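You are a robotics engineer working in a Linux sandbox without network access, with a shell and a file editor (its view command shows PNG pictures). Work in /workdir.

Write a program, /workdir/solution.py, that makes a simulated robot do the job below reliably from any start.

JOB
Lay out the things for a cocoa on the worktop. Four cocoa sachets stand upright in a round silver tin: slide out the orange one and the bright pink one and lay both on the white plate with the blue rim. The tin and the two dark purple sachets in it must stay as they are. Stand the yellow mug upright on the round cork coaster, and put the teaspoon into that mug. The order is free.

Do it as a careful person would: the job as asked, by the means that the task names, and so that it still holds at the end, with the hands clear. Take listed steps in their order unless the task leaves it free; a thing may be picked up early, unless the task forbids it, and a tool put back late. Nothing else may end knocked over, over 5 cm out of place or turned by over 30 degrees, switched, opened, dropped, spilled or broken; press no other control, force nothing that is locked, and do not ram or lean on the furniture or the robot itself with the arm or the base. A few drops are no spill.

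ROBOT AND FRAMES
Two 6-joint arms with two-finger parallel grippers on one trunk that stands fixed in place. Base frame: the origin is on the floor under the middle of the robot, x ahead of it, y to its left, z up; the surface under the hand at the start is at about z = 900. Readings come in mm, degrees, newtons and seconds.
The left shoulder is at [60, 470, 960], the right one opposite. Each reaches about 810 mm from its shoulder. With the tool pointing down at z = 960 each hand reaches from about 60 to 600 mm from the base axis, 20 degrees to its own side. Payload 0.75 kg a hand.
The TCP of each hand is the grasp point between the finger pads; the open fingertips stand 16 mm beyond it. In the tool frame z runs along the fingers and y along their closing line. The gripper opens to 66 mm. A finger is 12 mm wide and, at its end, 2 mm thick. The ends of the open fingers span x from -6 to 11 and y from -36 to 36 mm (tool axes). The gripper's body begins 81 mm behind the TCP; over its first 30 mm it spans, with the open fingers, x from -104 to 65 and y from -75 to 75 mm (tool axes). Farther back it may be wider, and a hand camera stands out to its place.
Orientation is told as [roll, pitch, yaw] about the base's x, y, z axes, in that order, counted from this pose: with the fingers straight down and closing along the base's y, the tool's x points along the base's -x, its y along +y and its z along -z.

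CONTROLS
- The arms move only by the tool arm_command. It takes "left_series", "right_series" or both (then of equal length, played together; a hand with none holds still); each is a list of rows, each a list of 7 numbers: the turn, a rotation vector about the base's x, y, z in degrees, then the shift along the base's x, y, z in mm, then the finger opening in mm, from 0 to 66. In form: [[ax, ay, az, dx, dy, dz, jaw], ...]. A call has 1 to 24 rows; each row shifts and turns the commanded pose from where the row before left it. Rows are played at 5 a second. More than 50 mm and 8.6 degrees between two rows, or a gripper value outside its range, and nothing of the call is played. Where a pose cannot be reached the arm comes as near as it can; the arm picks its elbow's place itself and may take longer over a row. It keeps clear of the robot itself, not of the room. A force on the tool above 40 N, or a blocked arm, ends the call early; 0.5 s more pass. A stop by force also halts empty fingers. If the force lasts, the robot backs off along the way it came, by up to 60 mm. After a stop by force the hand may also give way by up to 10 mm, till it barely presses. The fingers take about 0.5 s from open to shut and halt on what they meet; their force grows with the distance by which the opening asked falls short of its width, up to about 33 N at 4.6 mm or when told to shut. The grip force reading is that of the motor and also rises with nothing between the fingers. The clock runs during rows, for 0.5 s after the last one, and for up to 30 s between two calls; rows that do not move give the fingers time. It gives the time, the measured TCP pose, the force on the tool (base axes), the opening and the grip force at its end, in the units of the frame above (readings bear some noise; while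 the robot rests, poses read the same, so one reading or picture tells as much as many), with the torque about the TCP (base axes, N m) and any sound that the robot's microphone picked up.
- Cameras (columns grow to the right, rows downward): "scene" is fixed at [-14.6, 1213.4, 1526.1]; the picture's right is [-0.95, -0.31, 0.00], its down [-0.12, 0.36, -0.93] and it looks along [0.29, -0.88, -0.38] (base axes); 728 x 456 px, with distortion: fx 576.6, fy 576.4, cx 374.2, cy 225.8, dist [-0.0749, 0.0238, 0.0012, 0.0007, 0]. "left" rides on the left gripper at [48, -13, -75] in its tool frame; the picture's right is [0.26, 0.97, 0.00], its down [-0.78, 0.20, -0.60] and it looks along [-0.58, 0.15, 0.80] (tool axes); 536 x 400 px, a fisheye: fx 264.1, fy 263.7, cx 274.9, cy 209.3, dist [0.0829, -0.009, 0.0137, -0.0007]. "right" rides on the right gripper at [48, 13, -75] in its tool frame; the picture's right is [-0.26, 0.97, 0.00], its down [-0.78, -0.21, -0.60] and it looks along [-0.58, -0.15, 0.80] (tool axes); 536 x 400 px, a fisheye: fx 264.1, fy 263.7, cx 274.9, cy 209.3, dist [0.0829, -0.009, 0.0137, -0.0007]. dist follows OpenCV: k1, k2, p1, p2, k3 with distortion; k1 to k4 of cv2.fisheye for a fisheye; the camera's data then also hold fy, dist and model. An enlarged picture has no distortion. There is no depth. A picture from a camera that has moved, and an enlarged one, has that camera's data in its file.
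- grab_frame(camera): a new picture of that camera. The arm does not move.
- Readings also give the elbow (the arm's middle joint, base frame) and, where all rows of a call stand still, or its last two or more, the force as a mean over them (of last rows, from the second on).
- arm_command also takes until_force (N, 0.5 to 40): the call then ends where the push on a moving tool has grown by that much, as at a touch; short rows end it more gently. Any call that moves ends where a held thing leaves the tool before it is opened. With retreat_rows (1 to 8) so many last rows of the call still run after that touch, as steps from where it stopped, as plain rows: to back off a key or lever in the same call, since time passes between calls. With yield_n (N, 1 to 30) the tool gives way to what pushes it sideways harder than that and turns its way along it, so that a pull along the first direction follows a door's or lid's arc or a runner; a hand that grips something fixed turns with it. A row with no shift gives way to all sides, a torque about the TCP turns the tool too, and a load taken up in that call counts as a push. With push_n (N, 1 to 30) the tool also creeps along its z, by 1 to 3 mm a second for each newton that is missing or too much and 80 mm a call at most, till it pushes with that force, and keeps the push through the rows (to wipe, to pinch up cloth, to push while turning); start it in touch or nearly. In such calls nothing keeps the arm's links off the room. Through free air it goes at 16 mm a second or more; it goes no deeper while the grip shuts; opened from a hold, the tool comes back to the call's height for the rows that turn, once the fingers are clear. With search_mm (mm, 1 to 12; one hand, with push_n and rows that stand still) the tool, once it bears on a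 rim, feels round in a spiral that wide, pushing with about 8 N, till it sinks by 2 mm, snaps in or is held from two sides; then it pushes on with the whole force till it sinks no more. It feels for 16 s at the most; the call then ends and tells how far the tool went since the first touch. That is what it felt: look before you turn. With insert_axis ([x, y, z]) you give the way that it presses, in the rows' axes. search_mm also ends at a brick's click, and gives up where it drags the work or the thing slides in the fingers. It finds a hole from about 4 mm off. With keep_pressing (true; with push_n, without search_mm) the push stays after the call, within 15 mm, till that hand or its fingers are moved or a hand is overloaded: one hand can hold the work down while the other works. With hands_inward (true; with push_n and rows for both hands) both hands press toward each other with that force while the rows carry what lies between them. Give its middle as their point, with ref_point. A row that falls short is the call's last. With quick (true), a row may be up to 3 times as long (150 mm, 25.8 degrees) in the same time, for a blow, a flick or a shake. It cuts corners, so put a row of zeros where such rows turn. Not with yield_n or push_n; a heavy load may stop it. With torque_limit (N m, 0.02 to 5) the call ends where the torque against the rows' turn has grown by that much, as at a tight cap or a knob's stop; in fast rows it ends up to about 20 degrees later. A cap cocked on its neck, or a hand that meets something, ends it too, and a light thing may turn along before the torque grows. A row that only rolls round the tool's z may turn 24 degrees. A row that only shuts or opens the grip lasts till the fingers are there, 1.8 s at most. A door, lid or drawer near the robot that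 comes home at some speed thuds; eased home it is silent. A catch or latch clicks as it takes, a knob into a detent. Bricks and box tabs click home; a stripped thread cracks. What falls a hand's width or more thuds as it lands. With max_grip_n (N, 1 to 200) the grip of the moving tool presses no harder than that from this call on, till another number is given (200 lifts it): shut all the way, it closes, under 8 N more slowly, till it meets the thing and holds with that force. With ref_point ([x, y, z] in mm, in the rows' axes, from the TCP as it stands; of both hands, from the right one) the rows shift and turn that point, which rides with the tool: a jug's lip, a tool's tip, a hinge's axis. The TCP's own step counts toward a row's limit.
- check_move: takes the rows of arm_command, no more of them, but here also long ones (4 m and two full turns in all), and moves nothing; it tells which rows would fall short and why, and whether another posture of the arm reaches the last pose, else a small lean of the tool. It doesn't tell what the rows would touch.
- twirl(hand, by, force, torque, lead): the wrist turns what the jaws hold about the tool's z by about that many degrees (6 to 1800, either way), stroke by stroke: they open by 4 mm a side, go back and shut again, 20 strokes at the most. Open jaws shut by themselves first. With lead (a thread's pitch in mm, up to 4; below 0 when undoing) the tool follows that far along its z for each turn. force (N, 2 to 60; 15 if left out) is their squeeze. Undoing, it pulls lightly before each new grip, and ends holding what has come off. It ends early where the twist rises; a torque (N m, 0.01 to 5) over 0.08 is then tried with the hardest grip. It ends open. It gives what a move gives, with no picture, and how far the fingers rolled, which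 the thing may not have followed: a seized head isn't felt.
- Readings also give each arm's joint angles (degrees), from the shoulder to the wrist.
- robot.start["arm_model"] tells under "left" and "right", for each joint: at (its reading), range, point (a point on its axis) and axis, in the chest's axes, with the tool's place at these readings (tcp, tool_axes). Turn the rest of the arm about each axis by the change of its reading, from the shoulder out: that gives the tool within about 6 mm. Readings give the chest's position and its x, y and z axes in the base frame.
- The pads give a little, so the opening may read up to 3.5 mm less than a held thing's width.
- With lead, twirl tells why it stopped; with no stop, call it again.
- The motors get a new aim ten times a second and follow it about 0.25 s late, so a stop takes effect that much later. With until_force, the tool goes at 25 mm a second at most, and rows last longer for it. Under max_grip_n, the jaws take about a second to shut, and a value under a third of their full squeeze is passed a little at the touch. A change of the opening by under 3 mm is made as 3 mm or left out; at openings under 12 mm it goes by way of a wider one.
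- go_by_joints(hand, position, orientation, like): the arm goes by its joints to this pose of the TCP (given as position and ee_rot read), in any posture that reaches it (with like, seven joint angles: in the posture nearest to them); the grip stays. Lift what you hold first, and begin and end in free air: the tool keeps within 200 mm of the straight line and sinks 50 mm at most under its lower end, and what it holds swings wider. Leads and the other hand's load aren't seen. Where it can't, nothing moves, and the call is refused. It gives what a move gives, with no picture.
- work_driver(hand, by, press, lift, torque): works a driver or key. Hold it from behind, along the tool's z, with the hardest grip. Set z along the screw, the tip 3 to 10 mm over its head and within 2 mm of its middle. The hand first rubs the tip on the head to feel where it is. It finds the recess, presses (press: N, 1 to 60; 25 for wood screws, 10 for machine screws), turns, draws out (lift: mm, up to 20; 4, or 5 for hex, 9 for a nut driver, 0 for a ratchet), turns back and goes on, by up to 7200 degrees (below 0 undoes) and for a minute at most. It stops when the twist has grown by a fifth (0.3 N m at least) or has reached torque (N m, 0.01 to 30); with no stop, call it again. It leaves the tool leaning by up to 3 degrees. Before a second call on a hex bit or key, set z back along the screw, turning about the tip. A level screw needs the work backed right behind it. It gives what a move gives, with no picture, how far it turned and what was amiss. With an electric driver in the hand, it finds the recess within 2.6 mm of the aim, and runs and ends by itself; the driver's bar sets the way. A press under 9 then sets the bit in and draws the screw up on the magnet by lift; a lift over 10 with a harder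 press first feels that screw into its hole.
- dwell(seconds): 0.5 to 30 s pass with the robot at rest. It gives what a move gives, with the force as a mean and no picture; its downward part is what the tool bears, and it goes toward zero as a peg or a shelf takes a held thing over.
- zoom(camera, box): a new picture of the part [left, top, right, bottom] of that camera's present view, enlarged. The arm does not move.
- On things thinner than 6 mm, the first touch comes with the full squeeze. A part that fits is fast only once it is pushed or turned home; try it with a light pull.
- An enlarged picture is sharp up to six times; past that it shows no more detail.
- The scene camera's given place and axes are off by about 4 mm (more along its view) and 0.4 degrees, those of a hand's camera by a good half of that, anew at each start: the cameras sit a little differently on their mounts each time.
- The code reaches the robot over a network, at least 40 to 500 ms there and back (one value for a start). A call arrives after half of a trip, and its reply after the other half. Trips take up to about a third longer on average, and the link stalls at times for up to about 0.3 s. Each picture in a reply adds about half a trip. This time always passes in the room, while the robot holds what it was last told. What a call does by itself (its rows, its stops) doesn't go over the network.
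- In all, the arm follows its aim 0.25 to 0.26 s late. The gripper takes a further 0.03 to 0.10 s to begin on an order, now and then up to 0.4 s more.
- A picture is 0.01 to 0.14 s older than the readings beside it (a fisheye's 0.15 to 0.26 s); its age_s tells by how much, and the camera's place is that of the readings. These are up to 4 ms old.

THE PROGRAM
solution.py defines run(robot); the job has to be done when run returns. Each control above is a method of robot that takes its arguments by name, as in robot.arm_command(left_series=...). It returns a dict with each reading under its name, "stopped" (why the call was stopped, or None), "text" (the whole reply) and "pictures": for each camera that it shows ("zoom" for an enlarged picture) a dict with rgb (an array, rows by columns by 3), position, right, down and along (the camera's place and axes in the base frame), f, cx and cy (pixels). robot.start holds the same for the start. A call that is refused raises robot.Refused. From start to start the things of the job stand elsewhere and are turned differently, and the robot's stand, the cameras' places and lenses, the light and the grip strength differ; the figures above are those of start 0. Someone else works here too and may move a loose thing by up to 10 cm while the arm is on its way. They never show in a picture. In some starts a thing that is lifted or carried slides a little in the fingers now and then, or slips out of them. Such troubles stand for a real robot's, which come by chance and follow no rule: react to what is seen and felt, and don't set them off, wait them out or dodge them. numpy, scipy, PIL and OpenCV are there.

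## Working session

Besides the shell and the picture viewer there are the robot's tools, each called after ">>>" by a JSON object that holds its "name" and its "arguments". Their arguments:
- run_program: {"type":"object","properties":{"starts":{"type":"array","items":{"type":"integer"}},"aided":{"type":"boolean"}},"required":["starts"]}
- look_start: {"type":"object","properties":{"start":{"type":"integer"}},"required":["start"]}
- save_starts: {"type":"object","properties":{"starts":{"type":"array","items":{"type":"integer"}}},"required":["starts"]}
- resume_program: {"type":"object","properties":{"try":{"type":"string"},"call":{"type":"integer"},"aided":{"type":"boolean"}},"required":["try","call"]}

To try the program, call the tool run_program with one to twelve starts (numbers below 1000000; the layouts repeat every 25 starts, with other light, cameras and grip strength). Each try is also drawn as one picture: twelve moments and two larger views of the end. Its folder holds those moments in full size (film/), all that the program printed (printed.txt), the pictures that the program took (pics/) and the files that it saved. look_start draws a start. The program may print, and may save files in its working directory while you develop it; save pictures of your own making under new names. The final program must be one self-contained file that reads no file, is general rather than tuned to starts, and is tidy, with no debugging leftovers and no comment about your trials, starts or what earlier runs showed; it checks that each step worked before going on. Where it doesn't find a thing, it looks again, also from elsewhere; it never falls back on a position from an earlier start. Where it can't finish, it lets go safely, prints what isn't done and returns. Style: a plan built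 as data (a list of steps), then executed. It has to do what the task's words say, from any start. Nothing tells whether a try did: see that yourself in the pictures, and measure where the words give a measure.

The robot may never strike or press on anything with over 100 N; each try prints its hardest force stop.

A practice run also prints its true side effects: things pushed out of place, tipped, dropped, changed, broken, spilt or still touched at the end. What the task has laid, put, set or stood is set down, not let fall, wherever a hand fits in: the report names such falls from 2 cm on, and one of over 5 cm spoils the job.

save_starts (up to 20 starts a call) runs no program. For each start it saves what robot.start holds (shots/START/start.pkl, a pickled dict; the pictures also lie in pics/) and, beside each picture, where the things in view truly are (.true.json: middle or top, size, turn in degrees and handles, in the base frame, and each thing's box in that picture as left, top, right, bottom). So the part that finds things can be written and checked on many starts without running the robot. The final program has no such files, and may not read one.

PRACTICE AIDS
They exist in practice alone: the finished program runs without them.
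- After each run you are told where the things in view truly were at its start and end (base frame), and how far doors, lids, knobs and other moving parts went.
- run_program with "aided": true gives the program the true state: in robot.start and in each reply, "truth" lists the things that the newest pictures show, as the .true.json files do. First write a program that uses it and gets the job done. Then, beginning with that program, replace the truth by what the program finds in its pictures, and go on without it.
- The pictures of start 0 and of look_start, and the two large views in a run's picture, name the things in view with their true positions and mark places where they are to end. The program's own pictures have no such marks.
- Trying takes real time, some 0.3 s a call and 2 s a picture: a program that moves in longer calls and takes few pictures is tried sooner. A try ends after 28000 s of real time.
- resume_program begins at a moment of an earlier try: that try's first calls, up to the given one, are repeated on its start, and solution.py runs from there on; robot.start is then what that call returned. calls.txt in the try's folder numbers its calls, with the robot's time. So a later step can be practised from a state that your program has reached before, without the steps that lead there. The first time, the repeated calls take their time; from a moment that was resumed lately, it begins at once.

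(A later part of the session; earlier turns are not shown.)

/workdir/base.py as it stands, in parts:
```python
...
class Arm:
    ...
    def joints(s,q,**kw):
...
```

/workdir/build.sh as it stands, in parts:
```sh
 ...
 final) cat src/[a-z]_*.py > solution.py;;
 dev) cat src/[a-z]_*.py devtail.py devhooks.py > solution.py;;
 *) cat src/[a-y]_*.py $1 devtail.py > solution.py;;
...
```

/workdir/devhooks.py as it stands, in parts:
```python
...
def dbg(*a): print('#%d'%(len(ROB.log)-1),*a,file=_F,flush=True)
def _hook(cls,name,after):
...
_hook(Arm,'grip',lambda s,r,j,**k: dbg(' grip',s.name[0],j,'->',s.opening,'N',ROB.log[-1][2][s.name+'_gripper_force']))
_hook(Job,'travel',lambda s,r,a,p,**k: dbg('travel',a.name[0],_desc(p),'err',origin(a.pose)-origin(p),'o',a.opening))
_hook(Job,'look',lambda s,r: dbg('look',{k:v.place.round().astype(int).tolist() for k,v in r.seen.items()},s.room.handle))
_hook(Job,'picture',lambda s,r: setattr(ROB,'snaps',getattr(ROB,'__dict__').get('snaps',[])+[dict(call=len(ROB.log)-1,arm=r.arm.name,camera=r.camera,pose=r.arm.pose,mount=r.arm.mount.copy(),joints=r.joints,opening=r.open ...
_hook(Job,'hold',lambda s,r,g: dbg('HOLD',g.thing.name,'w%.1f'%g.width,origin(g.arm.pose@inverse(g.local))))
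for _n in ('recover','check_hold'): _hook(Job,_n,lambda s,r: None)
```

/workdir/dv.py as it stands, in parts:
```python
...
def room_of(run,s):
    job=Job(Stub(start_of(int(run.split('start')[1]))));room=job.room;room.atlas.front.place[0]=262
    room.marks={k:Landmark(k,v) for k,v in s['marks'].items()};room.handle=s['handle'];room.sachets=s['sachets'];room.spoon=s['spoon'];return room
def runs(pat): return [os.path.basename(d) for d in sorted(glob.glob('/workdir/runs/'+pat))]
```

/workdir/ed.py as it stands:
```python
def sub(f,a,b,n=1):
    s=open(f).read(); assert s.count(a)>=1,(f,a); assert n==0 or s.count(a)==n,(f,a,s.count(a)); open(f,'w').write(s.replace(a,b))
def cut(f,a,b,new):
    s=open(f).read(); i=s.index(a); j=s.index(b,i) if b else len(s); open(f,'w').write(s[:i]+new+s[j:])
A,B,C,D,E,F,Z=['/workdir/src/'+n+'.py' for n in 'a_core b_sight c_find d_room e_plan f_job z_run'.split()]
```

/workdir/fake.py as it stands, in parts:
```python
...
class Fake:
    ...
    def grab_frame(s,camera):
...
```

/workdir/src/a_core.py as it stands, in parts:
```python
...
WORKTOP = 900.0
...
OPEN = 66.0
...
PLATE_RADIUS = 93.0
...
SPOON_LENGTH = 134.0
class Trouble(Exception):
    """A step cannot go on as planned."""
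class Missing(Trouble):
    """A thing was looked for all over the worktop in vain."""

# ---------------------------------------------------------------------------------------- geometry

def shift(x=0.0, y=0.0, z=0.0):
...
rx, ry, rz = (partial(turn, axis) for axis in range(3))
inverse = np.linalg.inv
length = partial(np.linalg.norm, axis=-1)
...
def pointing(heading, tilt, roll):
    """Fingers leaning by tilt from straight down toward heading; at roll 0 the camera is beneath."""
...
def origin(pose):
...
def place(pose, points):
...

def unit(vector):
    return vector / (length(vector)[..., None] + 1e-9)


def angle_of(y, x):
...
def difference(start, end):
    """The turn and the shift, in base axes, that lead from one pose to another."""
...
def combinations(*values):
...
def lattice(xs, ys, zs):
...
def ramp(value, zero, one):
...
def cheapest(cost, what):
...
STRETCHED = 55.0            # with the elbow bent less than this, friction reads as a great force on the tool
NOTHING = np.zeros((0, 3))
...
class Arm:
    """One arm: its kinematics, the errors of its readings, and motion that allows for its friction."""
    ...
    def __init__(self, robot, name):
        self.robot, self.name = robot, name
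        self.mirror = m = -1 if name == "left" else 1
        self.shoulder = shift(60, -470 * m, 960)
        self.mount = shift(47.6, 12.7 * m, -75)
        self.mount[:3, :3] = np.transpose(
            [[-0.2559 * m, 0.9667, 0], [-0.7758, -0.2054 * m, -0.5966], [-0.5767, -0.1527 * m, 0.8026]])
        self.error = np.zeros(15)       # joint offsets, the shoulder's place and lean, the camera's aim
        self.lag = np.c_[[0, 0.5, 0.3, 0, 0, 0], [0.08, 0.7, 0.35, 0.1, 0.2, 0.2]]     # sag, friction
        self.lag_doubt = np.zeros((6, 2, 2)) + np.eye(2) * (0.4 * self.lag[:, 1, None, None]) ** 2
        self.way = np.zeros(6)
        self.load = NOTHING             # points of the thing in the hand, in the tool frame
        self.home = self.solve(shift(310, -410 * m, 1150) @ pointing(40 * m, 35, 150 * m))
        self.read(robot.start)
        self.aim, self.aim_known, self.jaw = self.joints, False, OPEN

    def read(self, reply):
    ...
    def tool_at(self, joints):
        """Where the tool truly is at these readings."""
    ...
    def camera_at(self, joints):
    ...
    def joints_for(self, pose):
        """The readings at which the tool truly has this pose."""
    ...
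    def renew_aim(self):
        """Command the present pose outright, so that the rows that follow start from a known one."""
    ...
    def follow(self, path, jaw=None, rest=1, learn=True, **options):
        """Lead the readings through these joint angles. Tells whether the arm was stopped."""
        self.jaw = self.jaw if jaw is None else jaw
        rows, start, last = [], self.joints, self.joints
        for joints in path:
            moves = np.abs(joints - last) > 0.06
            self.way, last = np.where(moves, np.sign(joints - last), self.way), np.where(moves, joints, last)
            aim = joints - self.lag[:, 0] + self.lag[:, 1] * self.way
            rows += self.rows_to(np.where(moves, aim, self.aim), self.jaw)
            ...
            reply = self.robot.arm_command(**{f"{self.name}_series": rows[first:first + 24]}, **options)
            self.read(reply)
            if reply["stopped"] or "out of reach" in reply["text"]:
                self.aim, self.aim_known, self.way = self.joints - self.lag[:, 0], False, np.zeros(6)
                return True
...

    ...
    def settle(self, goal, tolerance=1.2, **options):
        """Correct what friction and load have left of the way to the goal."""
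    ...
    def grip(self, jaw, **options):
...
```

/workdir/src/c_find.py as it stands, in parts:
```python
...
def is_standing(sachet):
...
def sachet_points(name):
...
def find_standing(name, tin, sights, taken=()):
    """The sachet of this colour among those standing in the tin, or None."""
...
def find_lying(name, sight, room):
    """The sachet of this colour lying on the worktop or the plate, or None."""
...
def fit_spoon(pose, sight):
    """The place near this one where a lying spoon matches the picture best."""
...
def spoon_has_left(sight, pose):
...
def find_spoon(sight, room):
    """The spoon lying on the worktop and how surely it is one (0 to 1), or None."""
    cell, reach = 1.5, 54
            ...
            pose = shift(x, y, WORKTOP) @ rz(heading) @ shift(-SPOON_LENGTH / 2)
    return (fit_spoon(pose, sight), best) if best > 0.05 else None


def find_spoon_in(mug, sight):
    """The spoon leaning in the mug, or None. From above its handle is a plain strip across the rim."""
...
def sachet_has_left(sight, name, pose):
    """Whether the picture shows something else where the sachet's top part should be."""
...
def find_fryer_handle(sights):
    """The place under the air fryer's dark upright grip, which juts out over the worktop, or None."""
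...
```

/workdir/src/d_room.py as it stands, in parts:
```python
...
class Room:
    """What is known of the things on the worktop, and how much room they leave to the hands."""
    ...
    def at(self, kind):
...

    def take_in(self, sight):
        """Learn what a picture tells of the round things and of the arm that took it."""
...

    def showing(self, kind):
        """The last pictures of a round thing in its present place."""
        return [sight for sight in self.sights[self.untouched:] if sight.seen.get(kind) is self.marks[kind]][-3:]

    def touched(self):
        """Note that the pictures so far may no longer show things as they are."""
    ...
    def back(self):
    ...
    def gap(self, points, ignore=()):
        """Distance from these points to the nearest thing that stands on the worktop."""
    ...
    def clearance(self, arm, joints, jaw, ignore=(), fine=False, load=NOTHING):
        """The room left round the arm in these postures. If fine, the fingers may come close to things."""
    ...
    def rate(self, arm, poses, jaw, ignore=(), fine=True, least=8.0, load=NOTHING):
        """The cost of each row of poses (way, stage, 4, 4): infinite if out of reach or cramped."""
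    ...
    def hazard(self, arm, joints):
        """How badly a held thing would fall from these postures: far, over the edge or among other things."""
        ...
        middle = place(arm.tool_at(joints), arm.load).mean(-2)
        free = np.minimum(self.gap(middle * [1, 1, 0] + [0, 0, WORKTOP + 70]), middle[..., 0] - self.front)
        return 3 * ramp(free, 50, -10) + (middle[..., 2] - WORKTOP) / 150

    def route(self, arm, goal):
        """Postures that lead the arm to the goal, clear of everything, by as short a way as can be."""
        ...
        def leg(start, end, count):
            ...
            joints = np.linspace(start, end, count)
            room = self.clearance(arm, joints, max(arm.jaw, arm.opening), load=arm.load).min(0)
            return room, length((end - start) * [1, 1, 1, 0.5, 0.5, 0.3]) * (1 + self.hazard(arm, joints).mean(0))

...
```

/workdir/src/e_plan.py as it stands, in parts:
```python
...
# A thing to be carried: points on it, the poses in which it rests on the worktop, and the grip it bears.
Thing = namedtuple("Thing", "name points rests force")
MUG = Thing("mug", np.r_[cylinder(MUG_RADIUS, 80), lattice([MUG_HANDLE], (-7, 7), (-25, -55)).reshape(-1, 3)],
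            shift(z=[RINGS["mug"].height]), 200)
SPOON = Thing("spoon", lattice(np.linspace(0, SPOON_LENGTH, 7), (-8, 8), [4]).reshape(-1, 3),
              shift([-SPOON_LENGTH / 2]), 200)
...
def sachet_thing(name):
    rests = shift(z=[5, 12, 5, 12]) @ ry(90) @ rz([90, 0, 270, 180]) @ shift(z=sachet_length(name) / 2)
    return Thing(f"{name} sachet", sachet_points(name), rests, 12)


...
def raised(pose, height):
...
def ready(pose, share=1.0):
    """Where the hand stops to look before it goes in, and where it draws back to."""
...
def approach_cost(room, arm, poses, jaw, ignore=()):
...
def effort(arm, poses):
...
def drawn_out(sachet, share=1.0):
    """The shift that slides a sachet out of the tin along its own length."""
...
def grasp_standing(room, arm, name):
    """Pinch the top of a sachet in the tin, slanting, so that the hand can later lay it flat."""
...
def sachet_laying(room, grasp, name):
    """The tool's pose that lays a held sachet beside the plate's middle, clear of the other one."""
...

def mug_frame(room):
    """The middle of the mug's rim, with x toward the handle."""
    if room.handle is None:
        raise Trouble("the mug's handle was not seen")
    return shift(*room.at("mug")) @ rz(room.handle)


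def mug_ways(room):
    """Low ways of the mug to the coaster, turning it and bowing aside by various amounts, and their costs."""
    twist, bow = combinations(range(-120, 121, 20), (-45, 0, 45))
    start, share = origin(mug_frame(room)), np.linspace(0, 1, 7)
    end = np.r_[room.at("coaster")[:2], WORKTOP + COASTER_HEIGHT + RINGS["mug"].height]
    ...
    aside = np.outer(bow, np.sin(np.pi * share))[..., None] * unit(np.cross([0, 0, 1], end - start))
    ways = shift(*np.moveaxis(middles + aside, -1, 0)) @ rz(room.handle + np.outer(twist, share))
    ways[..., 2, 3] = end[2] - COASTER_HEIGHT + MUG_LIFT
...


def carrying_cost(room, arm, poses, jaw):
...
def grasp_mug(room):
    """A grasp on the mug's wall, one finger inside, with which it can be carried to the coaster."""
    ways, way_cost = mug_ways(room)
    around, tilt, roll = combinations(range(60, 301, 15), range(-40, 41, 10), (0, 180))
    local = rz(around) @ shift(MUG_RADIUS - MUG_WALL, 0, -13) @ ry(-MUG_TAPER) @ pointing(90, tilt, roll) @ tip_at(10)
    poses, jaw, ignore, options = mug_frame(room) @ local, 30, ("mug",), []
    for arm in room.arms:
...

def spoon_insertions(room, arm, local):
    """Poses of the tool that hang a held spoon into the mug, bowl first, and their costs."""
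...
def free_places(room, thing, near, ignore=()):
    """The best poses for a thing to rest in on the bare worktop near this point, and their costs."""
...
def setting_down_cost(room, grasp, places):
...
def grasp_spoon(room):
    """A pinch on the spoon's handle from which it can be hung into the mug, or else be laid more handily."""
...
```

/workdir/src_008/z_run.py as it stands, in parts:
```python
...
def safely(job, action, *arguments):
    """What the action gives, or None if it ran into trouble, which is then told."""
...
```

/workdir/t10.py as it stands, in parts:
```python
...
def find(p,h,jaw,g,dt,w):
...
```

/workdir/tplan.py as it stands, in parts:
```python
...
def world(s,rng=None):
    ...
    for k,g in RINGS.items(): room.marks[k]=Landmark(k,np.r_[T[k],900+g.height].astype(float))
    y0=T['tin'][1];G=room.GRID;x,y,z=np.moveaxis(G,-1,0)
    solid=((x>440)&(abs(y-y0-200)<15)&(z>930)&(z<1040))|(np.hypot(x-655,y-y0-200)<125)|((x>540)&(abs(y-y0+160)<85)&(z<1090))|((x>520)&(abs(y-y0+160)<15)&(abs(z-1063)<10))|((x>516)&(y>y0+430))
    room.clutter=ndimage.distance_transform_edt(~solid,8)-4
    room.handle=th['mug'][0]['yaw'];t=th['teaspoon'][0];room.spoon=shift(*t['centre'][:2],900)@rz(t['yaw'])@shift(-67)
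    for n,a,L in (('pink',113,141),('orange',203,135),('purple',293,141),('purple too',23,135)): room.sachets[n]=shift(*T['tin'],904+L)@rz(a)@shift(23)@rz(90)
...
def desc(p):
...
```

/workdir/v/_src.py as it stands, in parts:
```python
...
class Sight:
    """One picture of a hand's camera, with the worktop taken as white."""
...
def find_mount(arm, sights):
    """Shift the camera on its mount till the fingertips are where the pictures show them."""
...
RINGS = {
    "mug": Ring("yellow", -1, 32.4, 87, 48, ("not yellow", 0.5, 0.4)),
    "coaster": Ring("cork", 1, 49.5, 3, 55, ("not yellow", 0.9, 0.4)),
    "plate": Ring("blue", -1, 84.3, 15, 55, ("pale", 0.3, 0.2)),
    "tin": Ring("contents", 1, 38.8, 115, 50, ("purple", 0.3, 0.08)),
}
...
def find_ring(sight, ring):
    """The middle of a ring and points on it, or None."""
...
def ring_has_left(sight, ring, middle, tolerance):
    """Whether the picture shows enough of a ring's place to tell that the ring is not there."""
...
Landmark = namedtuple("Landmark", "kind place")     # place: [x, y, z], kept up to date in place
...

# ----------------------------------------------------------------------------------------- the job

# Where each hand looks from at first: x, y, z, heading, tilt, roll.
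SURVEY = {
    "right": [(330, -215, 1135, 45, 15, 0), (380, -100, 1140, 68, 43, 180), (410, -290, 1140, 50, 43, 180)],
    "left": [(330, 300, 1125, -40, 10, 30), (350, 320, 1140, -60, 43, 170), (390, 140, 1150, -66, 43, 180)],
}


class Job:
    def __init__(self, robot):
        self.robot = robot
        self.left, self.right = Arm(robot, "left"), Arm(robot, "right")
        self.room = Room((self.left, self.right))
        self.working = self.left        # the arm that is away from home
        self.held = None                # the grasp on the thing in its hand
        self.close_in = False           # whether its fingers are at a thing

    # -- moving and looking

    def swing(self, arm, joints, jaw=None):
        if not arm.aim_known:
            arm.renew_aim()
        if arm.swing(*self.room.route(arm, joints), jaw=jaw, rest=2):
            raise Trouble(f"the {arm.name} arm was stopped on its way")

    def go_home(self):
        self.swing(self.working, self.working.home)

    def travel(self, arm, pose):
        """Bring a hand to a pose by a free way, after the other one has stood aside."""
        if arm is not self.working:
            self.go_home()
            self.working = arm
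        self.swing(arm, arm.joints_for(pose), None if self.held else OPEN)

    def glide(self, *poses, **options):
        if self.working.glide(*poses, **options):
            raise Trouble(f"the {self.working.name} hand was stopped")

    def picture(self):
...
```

```bash
cd /workdir && python3 - <<'E'
from ed import *
sub(A,'''# ---------------------------------------------------------------------------------------- geometry
''','''def safely(action, *arguments):
    """What the action gives, or None if it ran into trouble, which is then told."""
    try:
        return action(*arguments)
    except Exception as trouble:
        print(f"Trouble: {trouble}.")


# ---------------------------------------------------------------------------------------- geometry
''')
sub(A,'''def unit(vector):''','''def beneath(points, height=0.0):
    return points * [1, 1, 0] + [0, 0, WORKTOP + height]


def unit(vector):''')
sub(A,'''        self.home = self.solve''','''        self.slipped = False            # whether that thing has been felt to leave the fingers
        self.home = self.solve''')
sub(A,'''            self.read(reply)
            if reply["stopped"] or''','''            self.read(reply)
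            self.slipped |= "left the tool" in str(reply["stopped"])
            if reply["stopped"] or''')
sub(C,'''    """The spoon lying on the worktop and how surely it is one (0 to 1), or None."""''','''    """The spoon lying on the worktop, or None."""''')
sub(C,"    return (fit_spoon(pose, sight), best) if best > 0.05 else None","    return fit_spoon(pose, sight) if best > 0.28 else None")
sub(D,"self.gap(middle * [1, 1, 0] + [0, 0, WORKTOP + 70])","self.gap(beneath(middle, 70))")
sub(D,'''    def take_in(self''','''    def remove(self, name):
        """Note that a thing has been lifted."""
        self.marks.pop(name, None)
        self.sachets.pop(name, None)
        if name == "spoon":
            self.spoon = None

    def expect(self, name, pose):
        """Note where a thing left the hand, till a picture tells better."""
        if name == "mug":
            self.marks[name], self.handle = Landmark(name, origin(pose)), angle_of(pose[1, 0], pose[0, 0])
        elif name == "spoon":
            self.spoon = pose
        else:
            self.sachets[name] = pose

    def take_in(self''')
sub(D,"if sight.seen.get(kind) is self.marks[kind]][-3:]","if sight.seen.get(kind, 0) is self.marks.get(kind)][-3:]")
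sub(E,'Thing(f"{name} sachet", sachet_points','Thing(name, sachet_points')
sub(E,'''def mug_ways(room):''','''def mug_ways(room, mug):''')
sub(E,"start, share = origin(mug_frame(room)), np.linspace","start, share = origin(mug), np.linspace")
sub(E,"@ rz(room.handle + np.outer(twist, share))","@ rz(angle_of(mug[1, 0], mug[0, 0]) + np.outer(twist, share))")
cut(E,'def mug_frame','def mug_ways','')
sub(E,'''    ways, way_cost = mug_ways(room)
''','''    if room.handle is None:
        raise Trouble("the mug's handle was not seen")
    mug = shift(*room.at("mug")) @ rz(room.handle)
    ways, way_cost = mug_ways(room, mug)
''')
sub(E,"mug_frame(room) @ local","mug @ local")
open(F,'w').write('''

# ----------------------------------------------------------------------------------------- the job

# Where each hand looks from at first: x, y, z, heading, tilt, roll.
SURVEY = {
    "right": [(330, -215, 1135, 45, 15, 0), (380, -100, 1140, 68, 43, 180), (410, -290, 1140, 50, 43, 180)],
    "left": [(330, 300, 1125, -40, 10, 30), (350, 320, 1140, -60, 43, 170), (390, 140, 1150, -66, 43, 180)],
}


class Job:
    def __init__(self, robot):
        self.robot = robot
        self.left, self.right = Arm(robot, "left"), Arm(robot, "right")
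        self.room = Room((self.left, self.right))
        self.working = self.left        # the arm that is away from home
        self.held = None                # the grasp on the thing in its hand
        self.close_in = False           # whether its fingers are at a thing that has not been lifted clear
        self.doubted = np.zeros(3)      # the place from which a thing last seemed to have gone

    # -- moving

    def move(self, motion):
        """Make a motion. After a stop it goes on only where the stretched arm's friction may be the cause."""
        for _ in range(3):
            if not motion():
                return
            self.check_hold()
            if self.working.joints[2] > STRETCHED:
                break
        raise Trouble(f"the {self.working.name} arm was stopped")

    def swing(self, joints):
        arm = self.working

        def motion():
            if not arm.aim_known:
                arm.renew_aim()
            return arm.swing(*self.room.route(arm, joints), jaw=None if self.held else OPEN, rest=2)

        self.move(motion)

    def glide(self, *poses, **options):
        def motion():
            nearest = length(origin(np.array(poses)) - origin(self.working.pose)).argmin()
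            return self.working.glide(*poses[nearest:], **options)

        self.move(motion)

    def go_home(self):
        self.swing(self.working.home)

    def travel(self, arm, pose):
        """Bring a hand to a pose by a free way, after the other one has stood aside."""
        if arm is not self.working:
            self.go_home()
            self.working = arm
        self.swing(arm.joints_for(pose))

    # -- looking

    def picture(self):
        name = self.working.name
        return Sight(self.working, self.robot.grab_frame(camera=name)["pictures"][name])

    def look(self):
        sight = self.picture()
        self.room.take_in(sight)
        return sight

    def look_from(self, arm, pose):
        self.travel(arm, pose)
        return self.look()

    def look_at(self, target, distance=200, slant=0, bearing=None):
        """Take a picture of this point, from about this far and this angle from above."""
        arm = self.working if self.held else self.left if target[1] > -10 else self.right
        slants, bearings, spin, distances = combinations(
            (0, 12, 24, 36), range(0, 360, 45), range(0, 360, 15), (distance, distance + 45))
        camera = shift(*target) @ pointing(bearings, slants, spin) @ shift(z=-distances) @ rx(-19)
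        poses = camera @ inverse(arm.mount)
        cost = self.room.rate(arm, poses[:, None], OPEN, fine=False, least=18, load=arm.load) + 1.5 * effort(arm, poses)
        cost += ((slants - slant) / (12 if slant else 22)) ** 2 + (distances - distance) / 60
        cost += 3 * ramp(self.room.gap(np.linspace(target, origin(camera), 8)[3:], ("back",)).min(0), 25, 0)
        usable = np.isfinite(cost)
        cost[usable] += self.room.hazard(arm, arm.joints_for(poses[usable]))
        if bearing is not None:
            cost -= 2 * np.cos(np.radians(bearings - bearing))
        return self.look_from(arm, poses[cheapest(cost, "look at the worktop")])

    def views_of(self, target, distance=200, slant=0):
        """Pictures of a point: the handiest first, then from other sides."""
        for view in ((distance, slant), (distance + 20, max(slant, 24), 45), (distance + 20, max(slant, 24), -45)):
            if sight := safely(self.look_at, target, *view):
                yield sight

    def search(self, find, what, places=()):
        """Look at these places and then all over the worktop, till find gives something."""
        rows = np.linspace(self.room.front + 75, self.room.back - 85, 2)
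        everywhere = lattice(rows, (150, 350, -50, -250), [WORKTOP]).reshape(-1, 3)
        for point, distance in [(point, 220) for point in places] + [(point, 260) for point in everywhere]:
            sight = safely(self.look_at, point, distance)
            self.check_hold()
            if sight and (found := find(sight)) is not None:
                return found
        raise Missing(f"the {what} was not found")

    def find_round(self, kind):
        self.search(lambda sight: sight.seen.get(kind), kind, [self.room.at(kind)] if kind in self.room.marks else [])

    def know(self, kind):
        if kind not in self.room.marks:
            self.find_round(kind)

    def survey(self):
        """Get to know the worktop, the things on it and the errors of both arms."""
        room = self.room
        for arm in room.arms:
            sight = Sight(arm, self.robot.start["pictures"][arm.name])
            find_mount(arm, [sight])
            sight.camera = arm.camera_at(sight.joints)
            room.take_in(sight)
        for arm in (self.right, self.left):
            for station in SURVEY[arm.name]:
                safely(self.look_from, arm, shift(*station[:3]) @ pointing(*station[3:]))
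            find_mount(arm, [sight for sight in room.sights if sight.arm is arm])
        room.fryer = find_fryer_handle(room.sights)
        if room.fryer is None:
            room.fryer = safely(self.search, lambda _: find_fryer_handle(room.sights[-4:]), "air fryer")
        for kind in RINGS:
            safely(self.know, kind)
        room.spoon = next((pose for sight in room.sights[::-1] if (pose := find_spoon(sight, room)) is not None), None)

    # -- taking hold and letting go

    def approach(self, plan, see, has_left):
        """Bring the open fingers close to a thing, looking again at each stage. Gives the grasp."""
        grasp = plan()
        for _ in range(3):
            see(self.look_from(grasp.arm, ready(grasp.pose)))
            grasp = plan()
            if max(map(length, difference(grasp.arm.pose, ready(grasp.pose)))) < 25:
                break
        else:
            self.travel(grasp.arm, ready(grasp.pose))
        self.room.touched()
        self.close_in = True
        grasp.arm.grip(grasp.jaw)
        self.glide(ready(grasp.pose, 0.3), step=14)
        grasp.arm.settle(ready(grasp.pose, 0.3), 2.0)
        expected = origin(grasp.pose @ inverse(grasp.local))
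        if has_left(self.picture()) and length(expected - self.doubted) > 5:
            self.doubted = expected
            raise Trouble(f"the {grasp.thing.name} seems to have been moved")
        return grasp

    def close(self, grasp):
        grasp.arm.grip(0, max_grip_n=grasp.thing.force)
        grasp.arm.slipped = False
        self.room.remove(grasp.thing.key)
        self.hold(grasp)
        self.check_hold()

    def pinch_up(self, grasp):
        """Take a flat thing off what it lies on, with the fingertips resting on that."""
        self.glide(raised(grasp.pose, 5), step=6)
        grasp.arm.settle(raised(grasp.pose, 5))
        grasp.arm.glide(raised(grasp.pose, -4), step=3, learn=False)
        self.close(grasp)
        self.lift(raised(grasp.pose, 15), raised(grasp.pose, 35), step=10)

    def lift(self, *poses, step):
        self.glide(*poses, step=step)
        self.check_hold()
        self.close_in = False

    def hold(self, grasp):
        self.held = grasp
        grasp.arm.load = place(inverse(grasp.local), grasp.thing.points)

    def holds(self):
        arm, grasp = self.working, self.held
        return grasp is not None and not arm.slipped and grasp.width / 3 < arm.opening < grasp.width + 6

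    def check_hold(self):
        if self.held and not self.holds():
            raise Trouble(f"the {self.held.thing.name} is not in the hand")

    def let_go(self):
        """Open the fingers and draw them back."""
        arm, grasp = self.working, self.held
        self.held, self.close_in, arm.load = None, False, NOTHING
        self.room.touched()
        if grasp:
            self.room.expect(grasp.thing.key, arm.pose @ inverse(grasp.local))
            arm.grip(grasp.jaw)
        self.glide(ready(arm.pose, 0.4), ready(arm.pose), step=14, learn=False)

    def lower(self, pose, past=0):
        """Lower the held thing gently to this pose of the tool and let it go."""
        self.check_hold()
        self.glide(raised(pose, 12), step=12)
        self.working.settle(raised(pose, 12), 2.0)
        self.check_hold()
        self.working.glide(raised(pose, -past), step=5, learn=False)
        self.let_go()

    def deliver(self, plan, height, kind, tolerance):
        """Carry the held thing over a round one, see that this is still there, and lower it."""
        confirmed = False
        for _ in range(3):
            pose, expected = plan(), self.room.at(kind)
            self.travel(self.working, raised(pose, height))
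            self.working.settle(raised(pose, height), 5.0)
            self.check_hold()
            if confirmed or not ring_has_left(self.picture(), RINGS[kind], expected, tolerance):
                return self.lower(pose)
            self.find_round(kind)
            confirmed = length(self.room.at(kind) - expected) < tolerance
        raise Trouble(f"the {kind} does not stay put")

    def set_aside(self):
        arm, grasp = self.working, self.held._replace(pose=self.working.pose)
        places, cost = free_places(self.room, grasp.thing, place(arm.pose, arm.load).mean(0))
        cost += setting_down_cost(self.room, grasp, places)
        pose = places[cheapest(cost, f"set the {grasp.thing.name} down")] @ grasp.local
        self.travel(arm, raised(pose, 30))
        self.lower(pose, past=2)

    def sink(self):
        """Set the held thing down on whatever is beneath it."""
        arm = self.working
        poses = raised(arm.pose, -np.arange(0, 400, 4))
        free = self.room.clearance(arm, arm.joints_for(poses), arm.opening, load=arm.load) > 0
        self.lower(poses[max(free.argmin() - 1, 0)])

    def free_hand(self):
        """After trouble: set down what the hand still holds, and draw the hand back."""
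        for way in (self.set_aside, self.set_aside, self.sink):
            if self.holds() and not self.close_in:
                safely(way)
        if self.held or self.close_in:
            safely(self.let_go)

    # -- sachets

    def see_tin_contents(self):
        room, standing = self.room, {}
        sights = room.showing("tin")
        if not sights:
            raise Trouble("the tin was not seen")
        for name in ("pink", "orange", "purple", "purple too"):
            pose = find_standing(name, room.at("tin"), sights, [standing[key] for key in standing if key == "purple"])
            if pose is not None:
                standing[name] = pose
        room.sachets = standing | {name: pose for name, pose in room.sachets.items() if not is_standing(pose)}

    def take_sachet(self, name):
        room = self.room
        self.know("plate")
        if name not in room.sachets or is_standing(room.sachets[name]):
            if not room.showing("tin"):
                self.find_round("tin")
            self.see_tin_contents()
        if name in room.sachets and is_standing(room.sachets[name]):
            self.take_standing(name)
        else:
            self.take_lying(name)

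    def take_standing(self, name):
        room, arm = self.room, self.left

        def see(_):
            self.see_tin_contents()
            if name not in room.sachets:
                raise Trouble(f"the {name} sachet is not in the tin")

        grasp = self.approach(partial(grasp_standing, room, arm, name), see,
                              lambda sight: sachet_has_left(sight, name, room.sachets[name]))
        self.glide(grasp.pose, step=6)
        arm.settle(grasp.pose)
        sachet = room.sachets[name]
        self.close(grasp._replace(local=inverse(sachet) @ arm.pose))
        start = arm.pose
        self.glide(drawn_out(sachet, 0.25) @ start, step=8)
        self.check_hold()
        self.lift(drawn_out(sachet) @ start, step=12)

    def take_lying(self, name):
        room = self.room
        places = [beneath(origin(room.sachets.pop(name) @ shift(z=-70)))] if name in room.sachets else []
        room.sachets[name] = self.search(lambda sight: find_lying(name, sight, room), f"{name} sachet", places)

        def see(sight):
            if (pose := find_lying(name, sight, room)) is not None:
                room.sachets[name] = pose

        self.pinch_up(self.approach(partial(grasp_lying, room, name), see,
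                                    lambda sight: sachet_has_left(sight, name, room.sachets[name])))

    def lay_sachet(self, name):
        self.deliver(lambda: sachet_laying(self.room, self.held, name), 45, "plate", 11)

    def sachet_on_plate(self, name):
        room = self.room
        for sight in self.views_of(room.at("plate"), 230):
            pose = find_lying(name, sight, room)
            if pose is not None:
                room.sachets[name] = pose
                if "plate" in sight.seen:
                    return length((place(pose, sachet_points(name)) - room.at("plate"))[:, :2]).max() < PLATE_RADIUS + 6
        return False

    # -- mug

    def take_mug(self):
        room = self.room
        self.know("coaster")
        self.find_round("mug")

        def has_left(sight):
            return ring_has_left(sight, RINGS["mug"], room.at("mug"), 7)

        def see(sight):
            if "mug" not in sight.seen and has_left(sight):
                raise Trouble("the mug seems to have been moved")

        grasp = self.approach(partial(grasp_mug, room), see, has_left)
        self.glide(grasp.pose, step=8)
        grasp.arm.settle(grasp.pose, 2.0)
        self.close(grasp)

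    def see_mug_in_hand(self):
        grasp, mug = self.held, self.working.pose @ inverse(self.held.local)
        found = find_ring(self.picture(), RINGS["mug"]._replace(height=mug[2, 3] - WORKTOP, slant=70))
        if found is not None and length(found[0] - origin(mug)) < 16:
            self.hold(grasp._replace(local=inverse(shift(*found[0] - origin(mug)) @ mug) @ self.working.pose))

    def stand_mug(self):
        arm, grasp = self.working, self.held
        ways, cost = mug_ways(self.room, grasp.pose @ inverse(grasp.local))
        way = ways[cheapest(cost + carrying_cost(self.room, arm, ways @ grasp.local, grasp.jaw), "carry the mug")]
        self.lift(way[0] @ grasp.local, step=8)
        arm.settle(way[0] @ grasp.local, 3.0)
        self.check_hold()
        self.glide(*way[1:-1] @ grasp.local, step=20)
        self.see_mug_in_hand()
        self.lower(way[-1] @ self.held.local, past=4)

    def mug_on_coaster(self):
        room = self.room
        if not any({"mug", "coaster"} <= set(sight.seen)
                   for sight in self.views_of(room.at("coaster") + [0, 0, 50], 220, slant=24)):
            self.find_round("mug")
            self.find_round("coaster")
        return length((room.at("mug") - room.at("coaster"))[:2]) < 11

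    # -- spoon

    def pick_spoon(self):
        room = self.room
        places = [] if room.spoon is None else [beneath(origin(room.spoon @ shift(SPOON_LENGTH / 2)))]
        room.spoon = self.search(lambda sight: find_spoon(sight, room), "spoon", places)

        def see(sight):
            pose = find_spoon(sight, room)
            room.spoon = fit_spoon(room.spoon, sight) if pose is None else pose

        self.pinch_up(self.approach(partial(grasp_spoon, room), see, lambda sight: spoon_has_left(sight, room.spoon)))

    def take_spoon(self):
        """Pick the spoon up by its handle; one that lies awkwardly is first laid more handily."""
        self.know("mug")
        for _ in range(3):
            self.pick_spoon()
            if np.isfinite(spoon_insertions(self.room, self.working, self.held.local)[1]).any():
                return
            self.set_aside()
        raise Trouble("no pinch on the spoon suits the mug")

    def put_spoon(self):
        def plan():
            poses, cost = spoon_insertions(self.room, self.working, self.held.local)
            return poses[cheapest(cost + effort(self.working, poses), "put the spoon into the mug")]

        self.deliver(plan, 108, "mug", 9)

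    def spoon_in_mug(self):
        room = self.room
        for sight in self.views_of(room.at("mug"), 200):
            if "mug" in sight.seen and (pose := find_spoon_in(room.at("mug"), sight)) is not None:
                room.spoon = pose
                return True
        return False
''')
open(Z,'w').write('''

# ---------------------------------------------------------------------------------------- the plan

# Each step: what it is to bring about, how the thing is taken and put, and how the result is checked.
Step = namedtuple("Step", "goal take put done arguments")
PLAN = [
    Step("the pink sachet on the plate", Job.take_sachet, Job.lay_sachet, Job.sachet_on_plate, ("pink",)),
    Step("the orange sachet on the plate", Job.take_sachet, Job.lay_sachet, Job.sachet_on_plate, ("orange",)),
    Step("the mug on the coaster", Job.take_mug, Job.stand_mug, Job.mug_on_coaster, ()),
    Step("the spoon in the mug", Job.take_spoon, Job.put_spoon, Job.spoon_in_mug, ()),
]
ATTEMPTS = 5    # at one step
ROUNDS = 2      # through the plan


def attempt(job, action, arguments):
    """Gives the trouble that the action ran into, if any; the hand is then empty and clear."""
    try:
        action(job, *arguments)
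    except Exception as trouble:
        print(f"Trouble: {trouble}.")
        job.free_hand()
        return trouble


def is_done(job, step):
    return safely(step.done, job, *step.arguments)


def carry_out(job, step):
    for _ in range(ATTEMPTS):
        trouble = attempt(job, step.take, step.arguments)
        if isinstance(trouble, Missing):
            return
        if trouble is None:
            attempt(job, step.put, step.arguments)
            if is_done(job, step):
                return


def run(robot):
    job = Job(robot)
    safely(job.survey)
    pending = PLAN
    for _ in range(ROUNDS):
        for step in pending:
            carry_out(job, step)
        pending = [step for step in PLAN[::-1] if not is_done(job, step)][::-1]
        if not pending:
            break
    safely(job.go_home)
    print("Not done: " + ", ".join(step.goal for step in pending) + "." if pending else "All done.")
''')
sub(E,'Thing = namedtuple("Thing", "name points rests force")','Thing = namedtuple("Thing", "key name points rests force")')
sub(E,'MUG = Thing("mug",','MUG = Thing("mug", "mug",')
sub(E,'SPOON = Thing("spoon",','SPOON = Thing("spoon", "spoon",')
sub(E,'Thing(name, sachet_points','Thing(name, f"{name} sachet", sachet_points')
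E
cat fake.py | head -80
```

```text
"kinematic stand-in: no pictures worth anything, but exercises the code"
import sys,pickle,numpy as np
exec(open('solution.py').read())
class Fake:
    offline=True
    class Refused(Exception): pass
    def __init__(s,n):
        s.start=pickle.load(open(f'shots/{n}/start.pkl','rb'));s.r=dict(s.start);s.a={h:Arm(s,h) for h in('left','right')};s.p={h:a.links(a.joints)[2] for h,a in s.a.items()};s.t=0
        import json;s.start['truth']=sum((json.load(open(f'shots/{n}/pics/000_{c}.true.json'))['things'] for c in ('scene','left','right')),[])
    def rep(s):
        r=dict(s.r,stopped=None,text='',time=s.t);r.pop('pictures')
        for h,p in s.p.items():
            r[h+'_position']=origin(p);r[h+'_ee_rot']=Rotation.from_matrix((p@ry(180))[:3,:3]).as_euler('xyz',degrees=True);r[h+'_joint angles']=np.insert(s.a[h].solve(p),2,0)
        return r
    def go_by_joints(s,hand,position,orientation,like=None): s.p[hand]=nudge(np.r_[position,orientation])@ry(180);return s.rep()
    def arm_command(s,**k):
        for h in s.p:
            for row in k.get(h+'_series',[]):
                assert length(row[:3])<8.6 and length(row[3:6])<50
                p=s.p[h].copy();p[:3,:3]=Rotation.from_rotvec(row[:3],degrees=True).as_matrix()@p[:3,:3];p[:3,3]+=row[3:6];s.p[h]=p;s.t+=.2;s.r[h+'_opening']=row[6]
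        s.t+=.5;return s.rep()
    def grab_frame(s,camera):
        p=dict(s.start['pictures'][camera]);p['rgb']=p['rgb']*0+200;return dict(pictures={camera:p},text='',stopped=None)
if __name__=='__main__': run(Fake(int(sys.argv[1])))
```

```bash
cd /workdir && python3 - <<'E'
from ed import *
sub(D,"self.clearance(arm, joints, max(arm.jaw, arm.opening), load=arm.load)","self.clearance(arm, joints, arm.opening if len(arm.load) else OPEN, load=arm.load)")
sub('devhooks.py',"for _n in ('recover','check_hold'): _hook(Job,_n,lambda s,r: None)","""for _n in ('free_hand','set_aside','sink','let_go'): _hook(Job,_n,lambda s,r,_n=_n: dbg(_n))
import sys as _sys,builtins as _b
def print(*a,**k):
    _b.print(*a,**k)
    if 'file' not in k and str(a[0]).startswith('Trouble'):
        dbg(*a);e=_sys.exc_info()[1]
        if e is not None and not isinstance(e,Trouble): _b.print(_tb.format_exc()[-900:])
_hook(Job,'survey',lambda s,r: dbg('SURVEY fryer',s.room.fryer,'front',s.room.front,'spoon',None if s.room.spoon is None else origin(s.room.spoon)))
""")
sub('devhooks.py',"'o',a.opening))","'o',a.opening,'q3 %.0f'%a.joints[2]))")
sub('devhooks.py',"close_in=s.close_in","close_in=s.close_in,fryer=s.room.fryer")
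sub('dv.py',"room.spoon=s['spoon'];","room.spoon=s['spoon'];room.fryer=s.get('fryer');")
cut('tplan.py',"    y0=T['tin'][1];G=","    room.handle=th","    room.fryer=np.array([456,T['tin'][1]+200,900.])\n")
cut('tplan.py',"if __name__",None,'''def carry(room,g,goal):
    a=g.arm;a.load=place(inverse(g.local),g.thing.points);a.jaw=0;a.opening=g.width;q=[a.joints,*room.route(a,a.joints_for(goal))]
    P=np.concatenate([np.linspace(x,y,15) for x,y in zip(q,q[1:])]);M=place(a.tool_at(P),a.load).mean(1);c=room.clearance(a,P,g.width,load=a.load)
    a.load=NOTHING;a.joints=q[-1];return '[x%.0f-%.0f z%.0f c%.0f]'%(M[:,0].min(),M[:,0].max(),M[:,2].max(),c.min())
def q3(g,p=None): return 'q%.0f'%g.arm.joints_for(g.pose if p is None else p)[2]
def sachets(job,room,o):
    L=job.left
    for n in ('pink','orange'):
        g=grasp_standing(room,L,n);p=g.pose;room.remove(n);q=L.joints;L.joints=L.joints_for(raised(p,129));lay=sachet_laying(room,g,n);S=lay@inverse(g.local)
        c=carry(room,g,raised(lay,45));room.expect(n,S);L.joints=q
        o+=[desc(p)[16:],q3(g),'w%d'%g.width,c,desc(lay)[13:],'e%.0f p%.0f r%.0f|'%(np.degrees(np.arcsin(abs(S[2,0]))),np.degrees(np.arcsin(S[2,2])),length(origin(S@shift(z=-70))[:2]-room.at('plate')[:2]))]
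def mug(job,room,o):
    g=grasp_mug(room);W,c=mug_ways(room,g.pose@inverse(g.local));c=c+carrying_cost(room,g.arm,W@g.local,30);w=W[c.argmin()];o+=[g.arm.name[0],desc(g.pose)[16:],'c%.0f'%c.min()]
    room.expect('mug',w[-1])
def spoon(job,room,o):
    for n in ('pink','orange'):
        if is_standing(room.sachets[n]): room.remove(n)
    for k in range(3):
        g=grasp_spoon(room);o+=['|',g.arm.name[0],'at%.0f'%((14.6-g.width)/.098),desc(g.pose)[13:],q3(g),'c%.0f'%approach_cost(room,g.arm,g.pose[None],26,g.ignore)[0]]
        near=origin(room.spoon@shift(67));room.remove('spoon');P,cc=spoon_insertions(room,g.arm,g.local);g.arm.joints=g.arm.joints_for(raised(g.pose,35))
        if np.isfinite(cc.min()): p=P[(cc+effort(g.arm,P)).argmin()];o+=[carry(room,g,raised(p,108)),desc(p)[16:],q3(g,p),'c%.0f'%cc.min()];break
        pl,aw=free_places(room,SPOON,near);sp=pl[cheapest(aw+setting_down_cost(room,g,pl),'x')];o+=[carry(room,g,raised(sp@g.local,30)),'down',origin(sp@shift(67))[:2],'%.0f'%angle_of(sp[1,0],sp[0,0]),q3(g,sp@g.local)];room.spoon=sp
if __name__=='__main__':
  for s in map(int,sys.argv[2:]) if sys.argv[2:] else range(25):
    try: job,room=world(s)
    except KeyError as e: print(s,'missing',e);continue
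    t0=time.time();o=[]
    try:
      if 's' in sys.argv[1]: sachets(job,room,o)
      if 'm' in sys.argv[1]: mug(job,room,o);spoon(job,room,o)
    except Trouble as e: o.append(str(e))
    print(s,*o,'%.0fs'%(time.time()-t0),flush=True)
''')
E
(python3 tplan.py s 0 1 2 3 6 11 14 16 20 23 > v/s.txt 2>&1 &) ; python3 tplan.py m; cat v/s.txt
```

```text
0 r  h50 t11 r27 c0 | r at26  h98 t16 r0 q63 c3 [x258-402 z1137 c15]  h-15 t74 r-180 q94 c0 1s
1 r  h114 t21 r-166 c0 | r at26  h66 t24 r0 q83 c0 [x316-449 z1137 c27]  h-0 t66 r180 q92 c0 1s
2 r  h112 t11 r-153 c0 | l at26  h74 t24 r-0 q78 c0 [x264-397 z1277 c27]  h-30 t66 r180 q81 c0 0s
3 r  h-146 t5 r-90 c0 | l at26  h-85 t24 r-0 q118 c0 [x286-311 z1137 c27]  h-45 t66 r-180 q97 c0 1s
4 r  h75 t21 r166 c2 | r at18  h78 t40 r0 q89 c1 [x307-456 z1137 c22]  h-0 t50 r-180 q86 c0 1s
5 r  h-20 t21 r-14 c0 | l at18  h-87 t16 r0 q107 c0 [x305-429 z1277 c27]  h-15 t82 r180 q64 c1 1s
6 r  h22 t21 r14 c0 | l at75  h-0 t16 r-0 q98 c1 [x290-371 z984 c21] down [290. 155.] -90 q91 | l at26  h-90 t16 r0 q120 c0 [x290-424 z1197 c27]  h-15 t74 r-180 q66 c0 3s
7 r  h-39 t21 r166 c0 | l at26  h-93 t24 r0 q114 c0 [x300-336 z1137 c27]  h-45 t66 r-180 q95 c0 1s
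8 r  h-174 t5 r-90 c0 | l at26  h20 t24 r-0 q106 c0 [x301-356 z1137 c27]  h-45 t66 r-180 q94 c0 1s
9 r  h68 t11 r27 c0 | l at75  h-116 t0 r0 q93 c1 [x327-370 z989 c22] down [334. 180.] -90 q99 | l at26  h-90 t24 r0 q121 c0 [x290-361 z1137 c25]  h-30 t66 r180 q86 c0 3s
10 r  h18 t21 r14 c0 | l at18  h-68 t16 r-0 q116 c0 [x302-444 z1197 c27]  h-15 t82 r180 q63 c1 1s
11 r  h-178 t5 r-90 c0 | r at18  h74 t32 r-0 q94 c4 [x324-351 z1137 c12]  h-15 t58 r-180 q100 c0 1s
12 r  h136 t11 r-153 c0 | l at55  h-139 t0 r0 q92 c3 [x323-366 z989 c12] down [334. 180.] -90 q103 | l at26  h-90 t16 r0 q116 c0 [x290-421 z1197 c25]  h-15 t74 r-180 q65 c0 3s
13 r  h-66 t11 r153 c0 | l at10  h-84 t16 r-0 q99 c0 [x281-448 z1276 c29]  h-15 t90 r-180 q53 c6 1s
14 r  h114 t11 r153 c0 | l at18  h7 t32 r-0 q113 c0 [x287-422 z1137 c27]  h-90 t50 r180 q88 c0 1s
15 r  h7 t30 r-170 c0 | r at26  h91 t16 r0 q74 c3 [x318-376 z1137 c12]  h-0 t74 r-180 q118 c0 1s
16 r  h86 t11 r-153 c0 | l at75  h-90 t24 r180 q105 c0 [x307-312 z989 c22] down [312. 105.] 75 q105 | r at18  h75 t24 r-0 q73 c1 [x311-357 z1197 c18]  h-30 t66 r180 q75 c0 3s
17 r  h13 t21 r14 c1 | r at26  h90 t24 r-0 q90 c0 [x301-470 z1137 c27]  h-0 t66 r180 q90 c0 1s
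18 r  h-172 t5 r-90 c0 | l at26  h174 t0 r0 q90 c2 [x278-343 z1197 c16]  h-45 t82 r180 q99 c1 1s
19 r  h-35 t11 r-27 c0 | l at26  h-5 t24 r0 q112 c0 [x307-362 z1137 c27]  h-30 t66 r180 q86 c0 0s
20 r  h112 t11 r-153 c0 | r at26  h85 t24 r0 q86 c0 [x279-412 z1137 c27]  h-15 t66 r-180 q83 c0 0s
21 r  h-64 t21 r-14 c0 | l at75  h-71 t32 r180 q109 c0 [x290-310 z989 c30] down [290.  55.] 90 q110 | r at26  h90 t24 r-0 q85 c0 [x290-419 z1197 c27]  h-15 t66 r-180 q91 c0 3s
22 r  h25 t11 r27 c0 | l at26  h-92 t32 r0 q110 c1 [x303-379 z1137 c27]  h-30 t58 r-180 q75 c0 0s
23 r  h103 t21 r-166 c0 | l at26  h-1 t32 r0 q119 c0 [x323-396 z1197 c27]  h-15 t58 r-180 q82 c0 0s
24 r  h47 t21 r14 c0 | l at18  h-3 t24 r-0 q111 c0 [x298-435 z1197 c27]  h-15 t74 r-180 q72 c1 1s
0  h-67 t55 r180 q96 w24 [x345-411 z1153 c-14]  h75 t35 r0 e0 p0 r21|  h-67 t55 r180 q92 w10 [x323-399 z1210 c-14]  h36 t41 r-50 e60 p5 r21| 3s
1  h-67 t55 r180 q104 w24 [x350-411 z1153 c-14]  h75 t35 r0 e0 p0 r21|  h3 t55 r180 q78 w24 [x319-399 z1150 c-14]  h-76 t35 r36 e0 p5 r21| 2s
2  h-67 t55 r180 q104 w24 [x330-411 z1153 c-14]  h90 t35 r0 e0 p0 r21|  h3 t55 r180 q78 w24 [x319-399 z1210 c-14]  h-61 t35 r36 e0 p5 r21| 2s
3  h-67 t55 r180 q104 w24 [x357-411 z1153 c-14]  h60 t35 r0 e0 p0 r21|  h3 t55 r180 q78 w24 [x341-399 z1151 c-14]  h-91 t35 r36 e0 p5 r21| 2s
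6  h-67 t55 r180 q104 w24 [x321-411 z1153 c-14]  h90 t35 r0 e0 p0 r21|  h3 t55 r180 q78 w24 [x304-399 z1151 c-14]  h-124 t38 r-43 e45 p5 r21| 2s
11  h-67 t55 r180 q96 w24 [x339-411 z1153 c-14]  h75 t35 r0 e0 p0 r21|  h-67 t55 r180 q92 w10 [x323-399 z1210 c-14]  h36 t41 r-50 e60 p5 r21| 2s
14  h-67 t55 r180 q111 w24 [x361-411 z1153 c-14]  h75 t35 r0 e0 p0 r21|  h23 t60 r180 q76 w24 [x355-414 z1151 c-14]  h-105 t25 r0 e0 p5 r21| 2s
16  h-67 t55 r180 q104 w24 [x348-411 z1153 c-14]  h75 t35 r0 e0 p0 r21|  h3 t55 r180 q78 w24 [x319-399 z1150 c-14]  h-76 t35 r36 e0 p5 r21| 3s
20  h-67 t55 r180 q104 w24 [x345-411 z1153 c-14]  h75 t35 r0 e0 p0 r21|  h3 t55 r180 q78 w24 [x319-399 z1150 c-14]  h-76 t35 r36 e0 p5 r21| 2s
23  h-67 t55 r180 q111 w24 [x364-411 z1153 c-14]  h60 t35 r0 e0 p0 r21|  h23 t60 r180 q76 w24 [x314-421 z1151 c-14]  h60 t30 r0 e0 p0 r21| 2s
```

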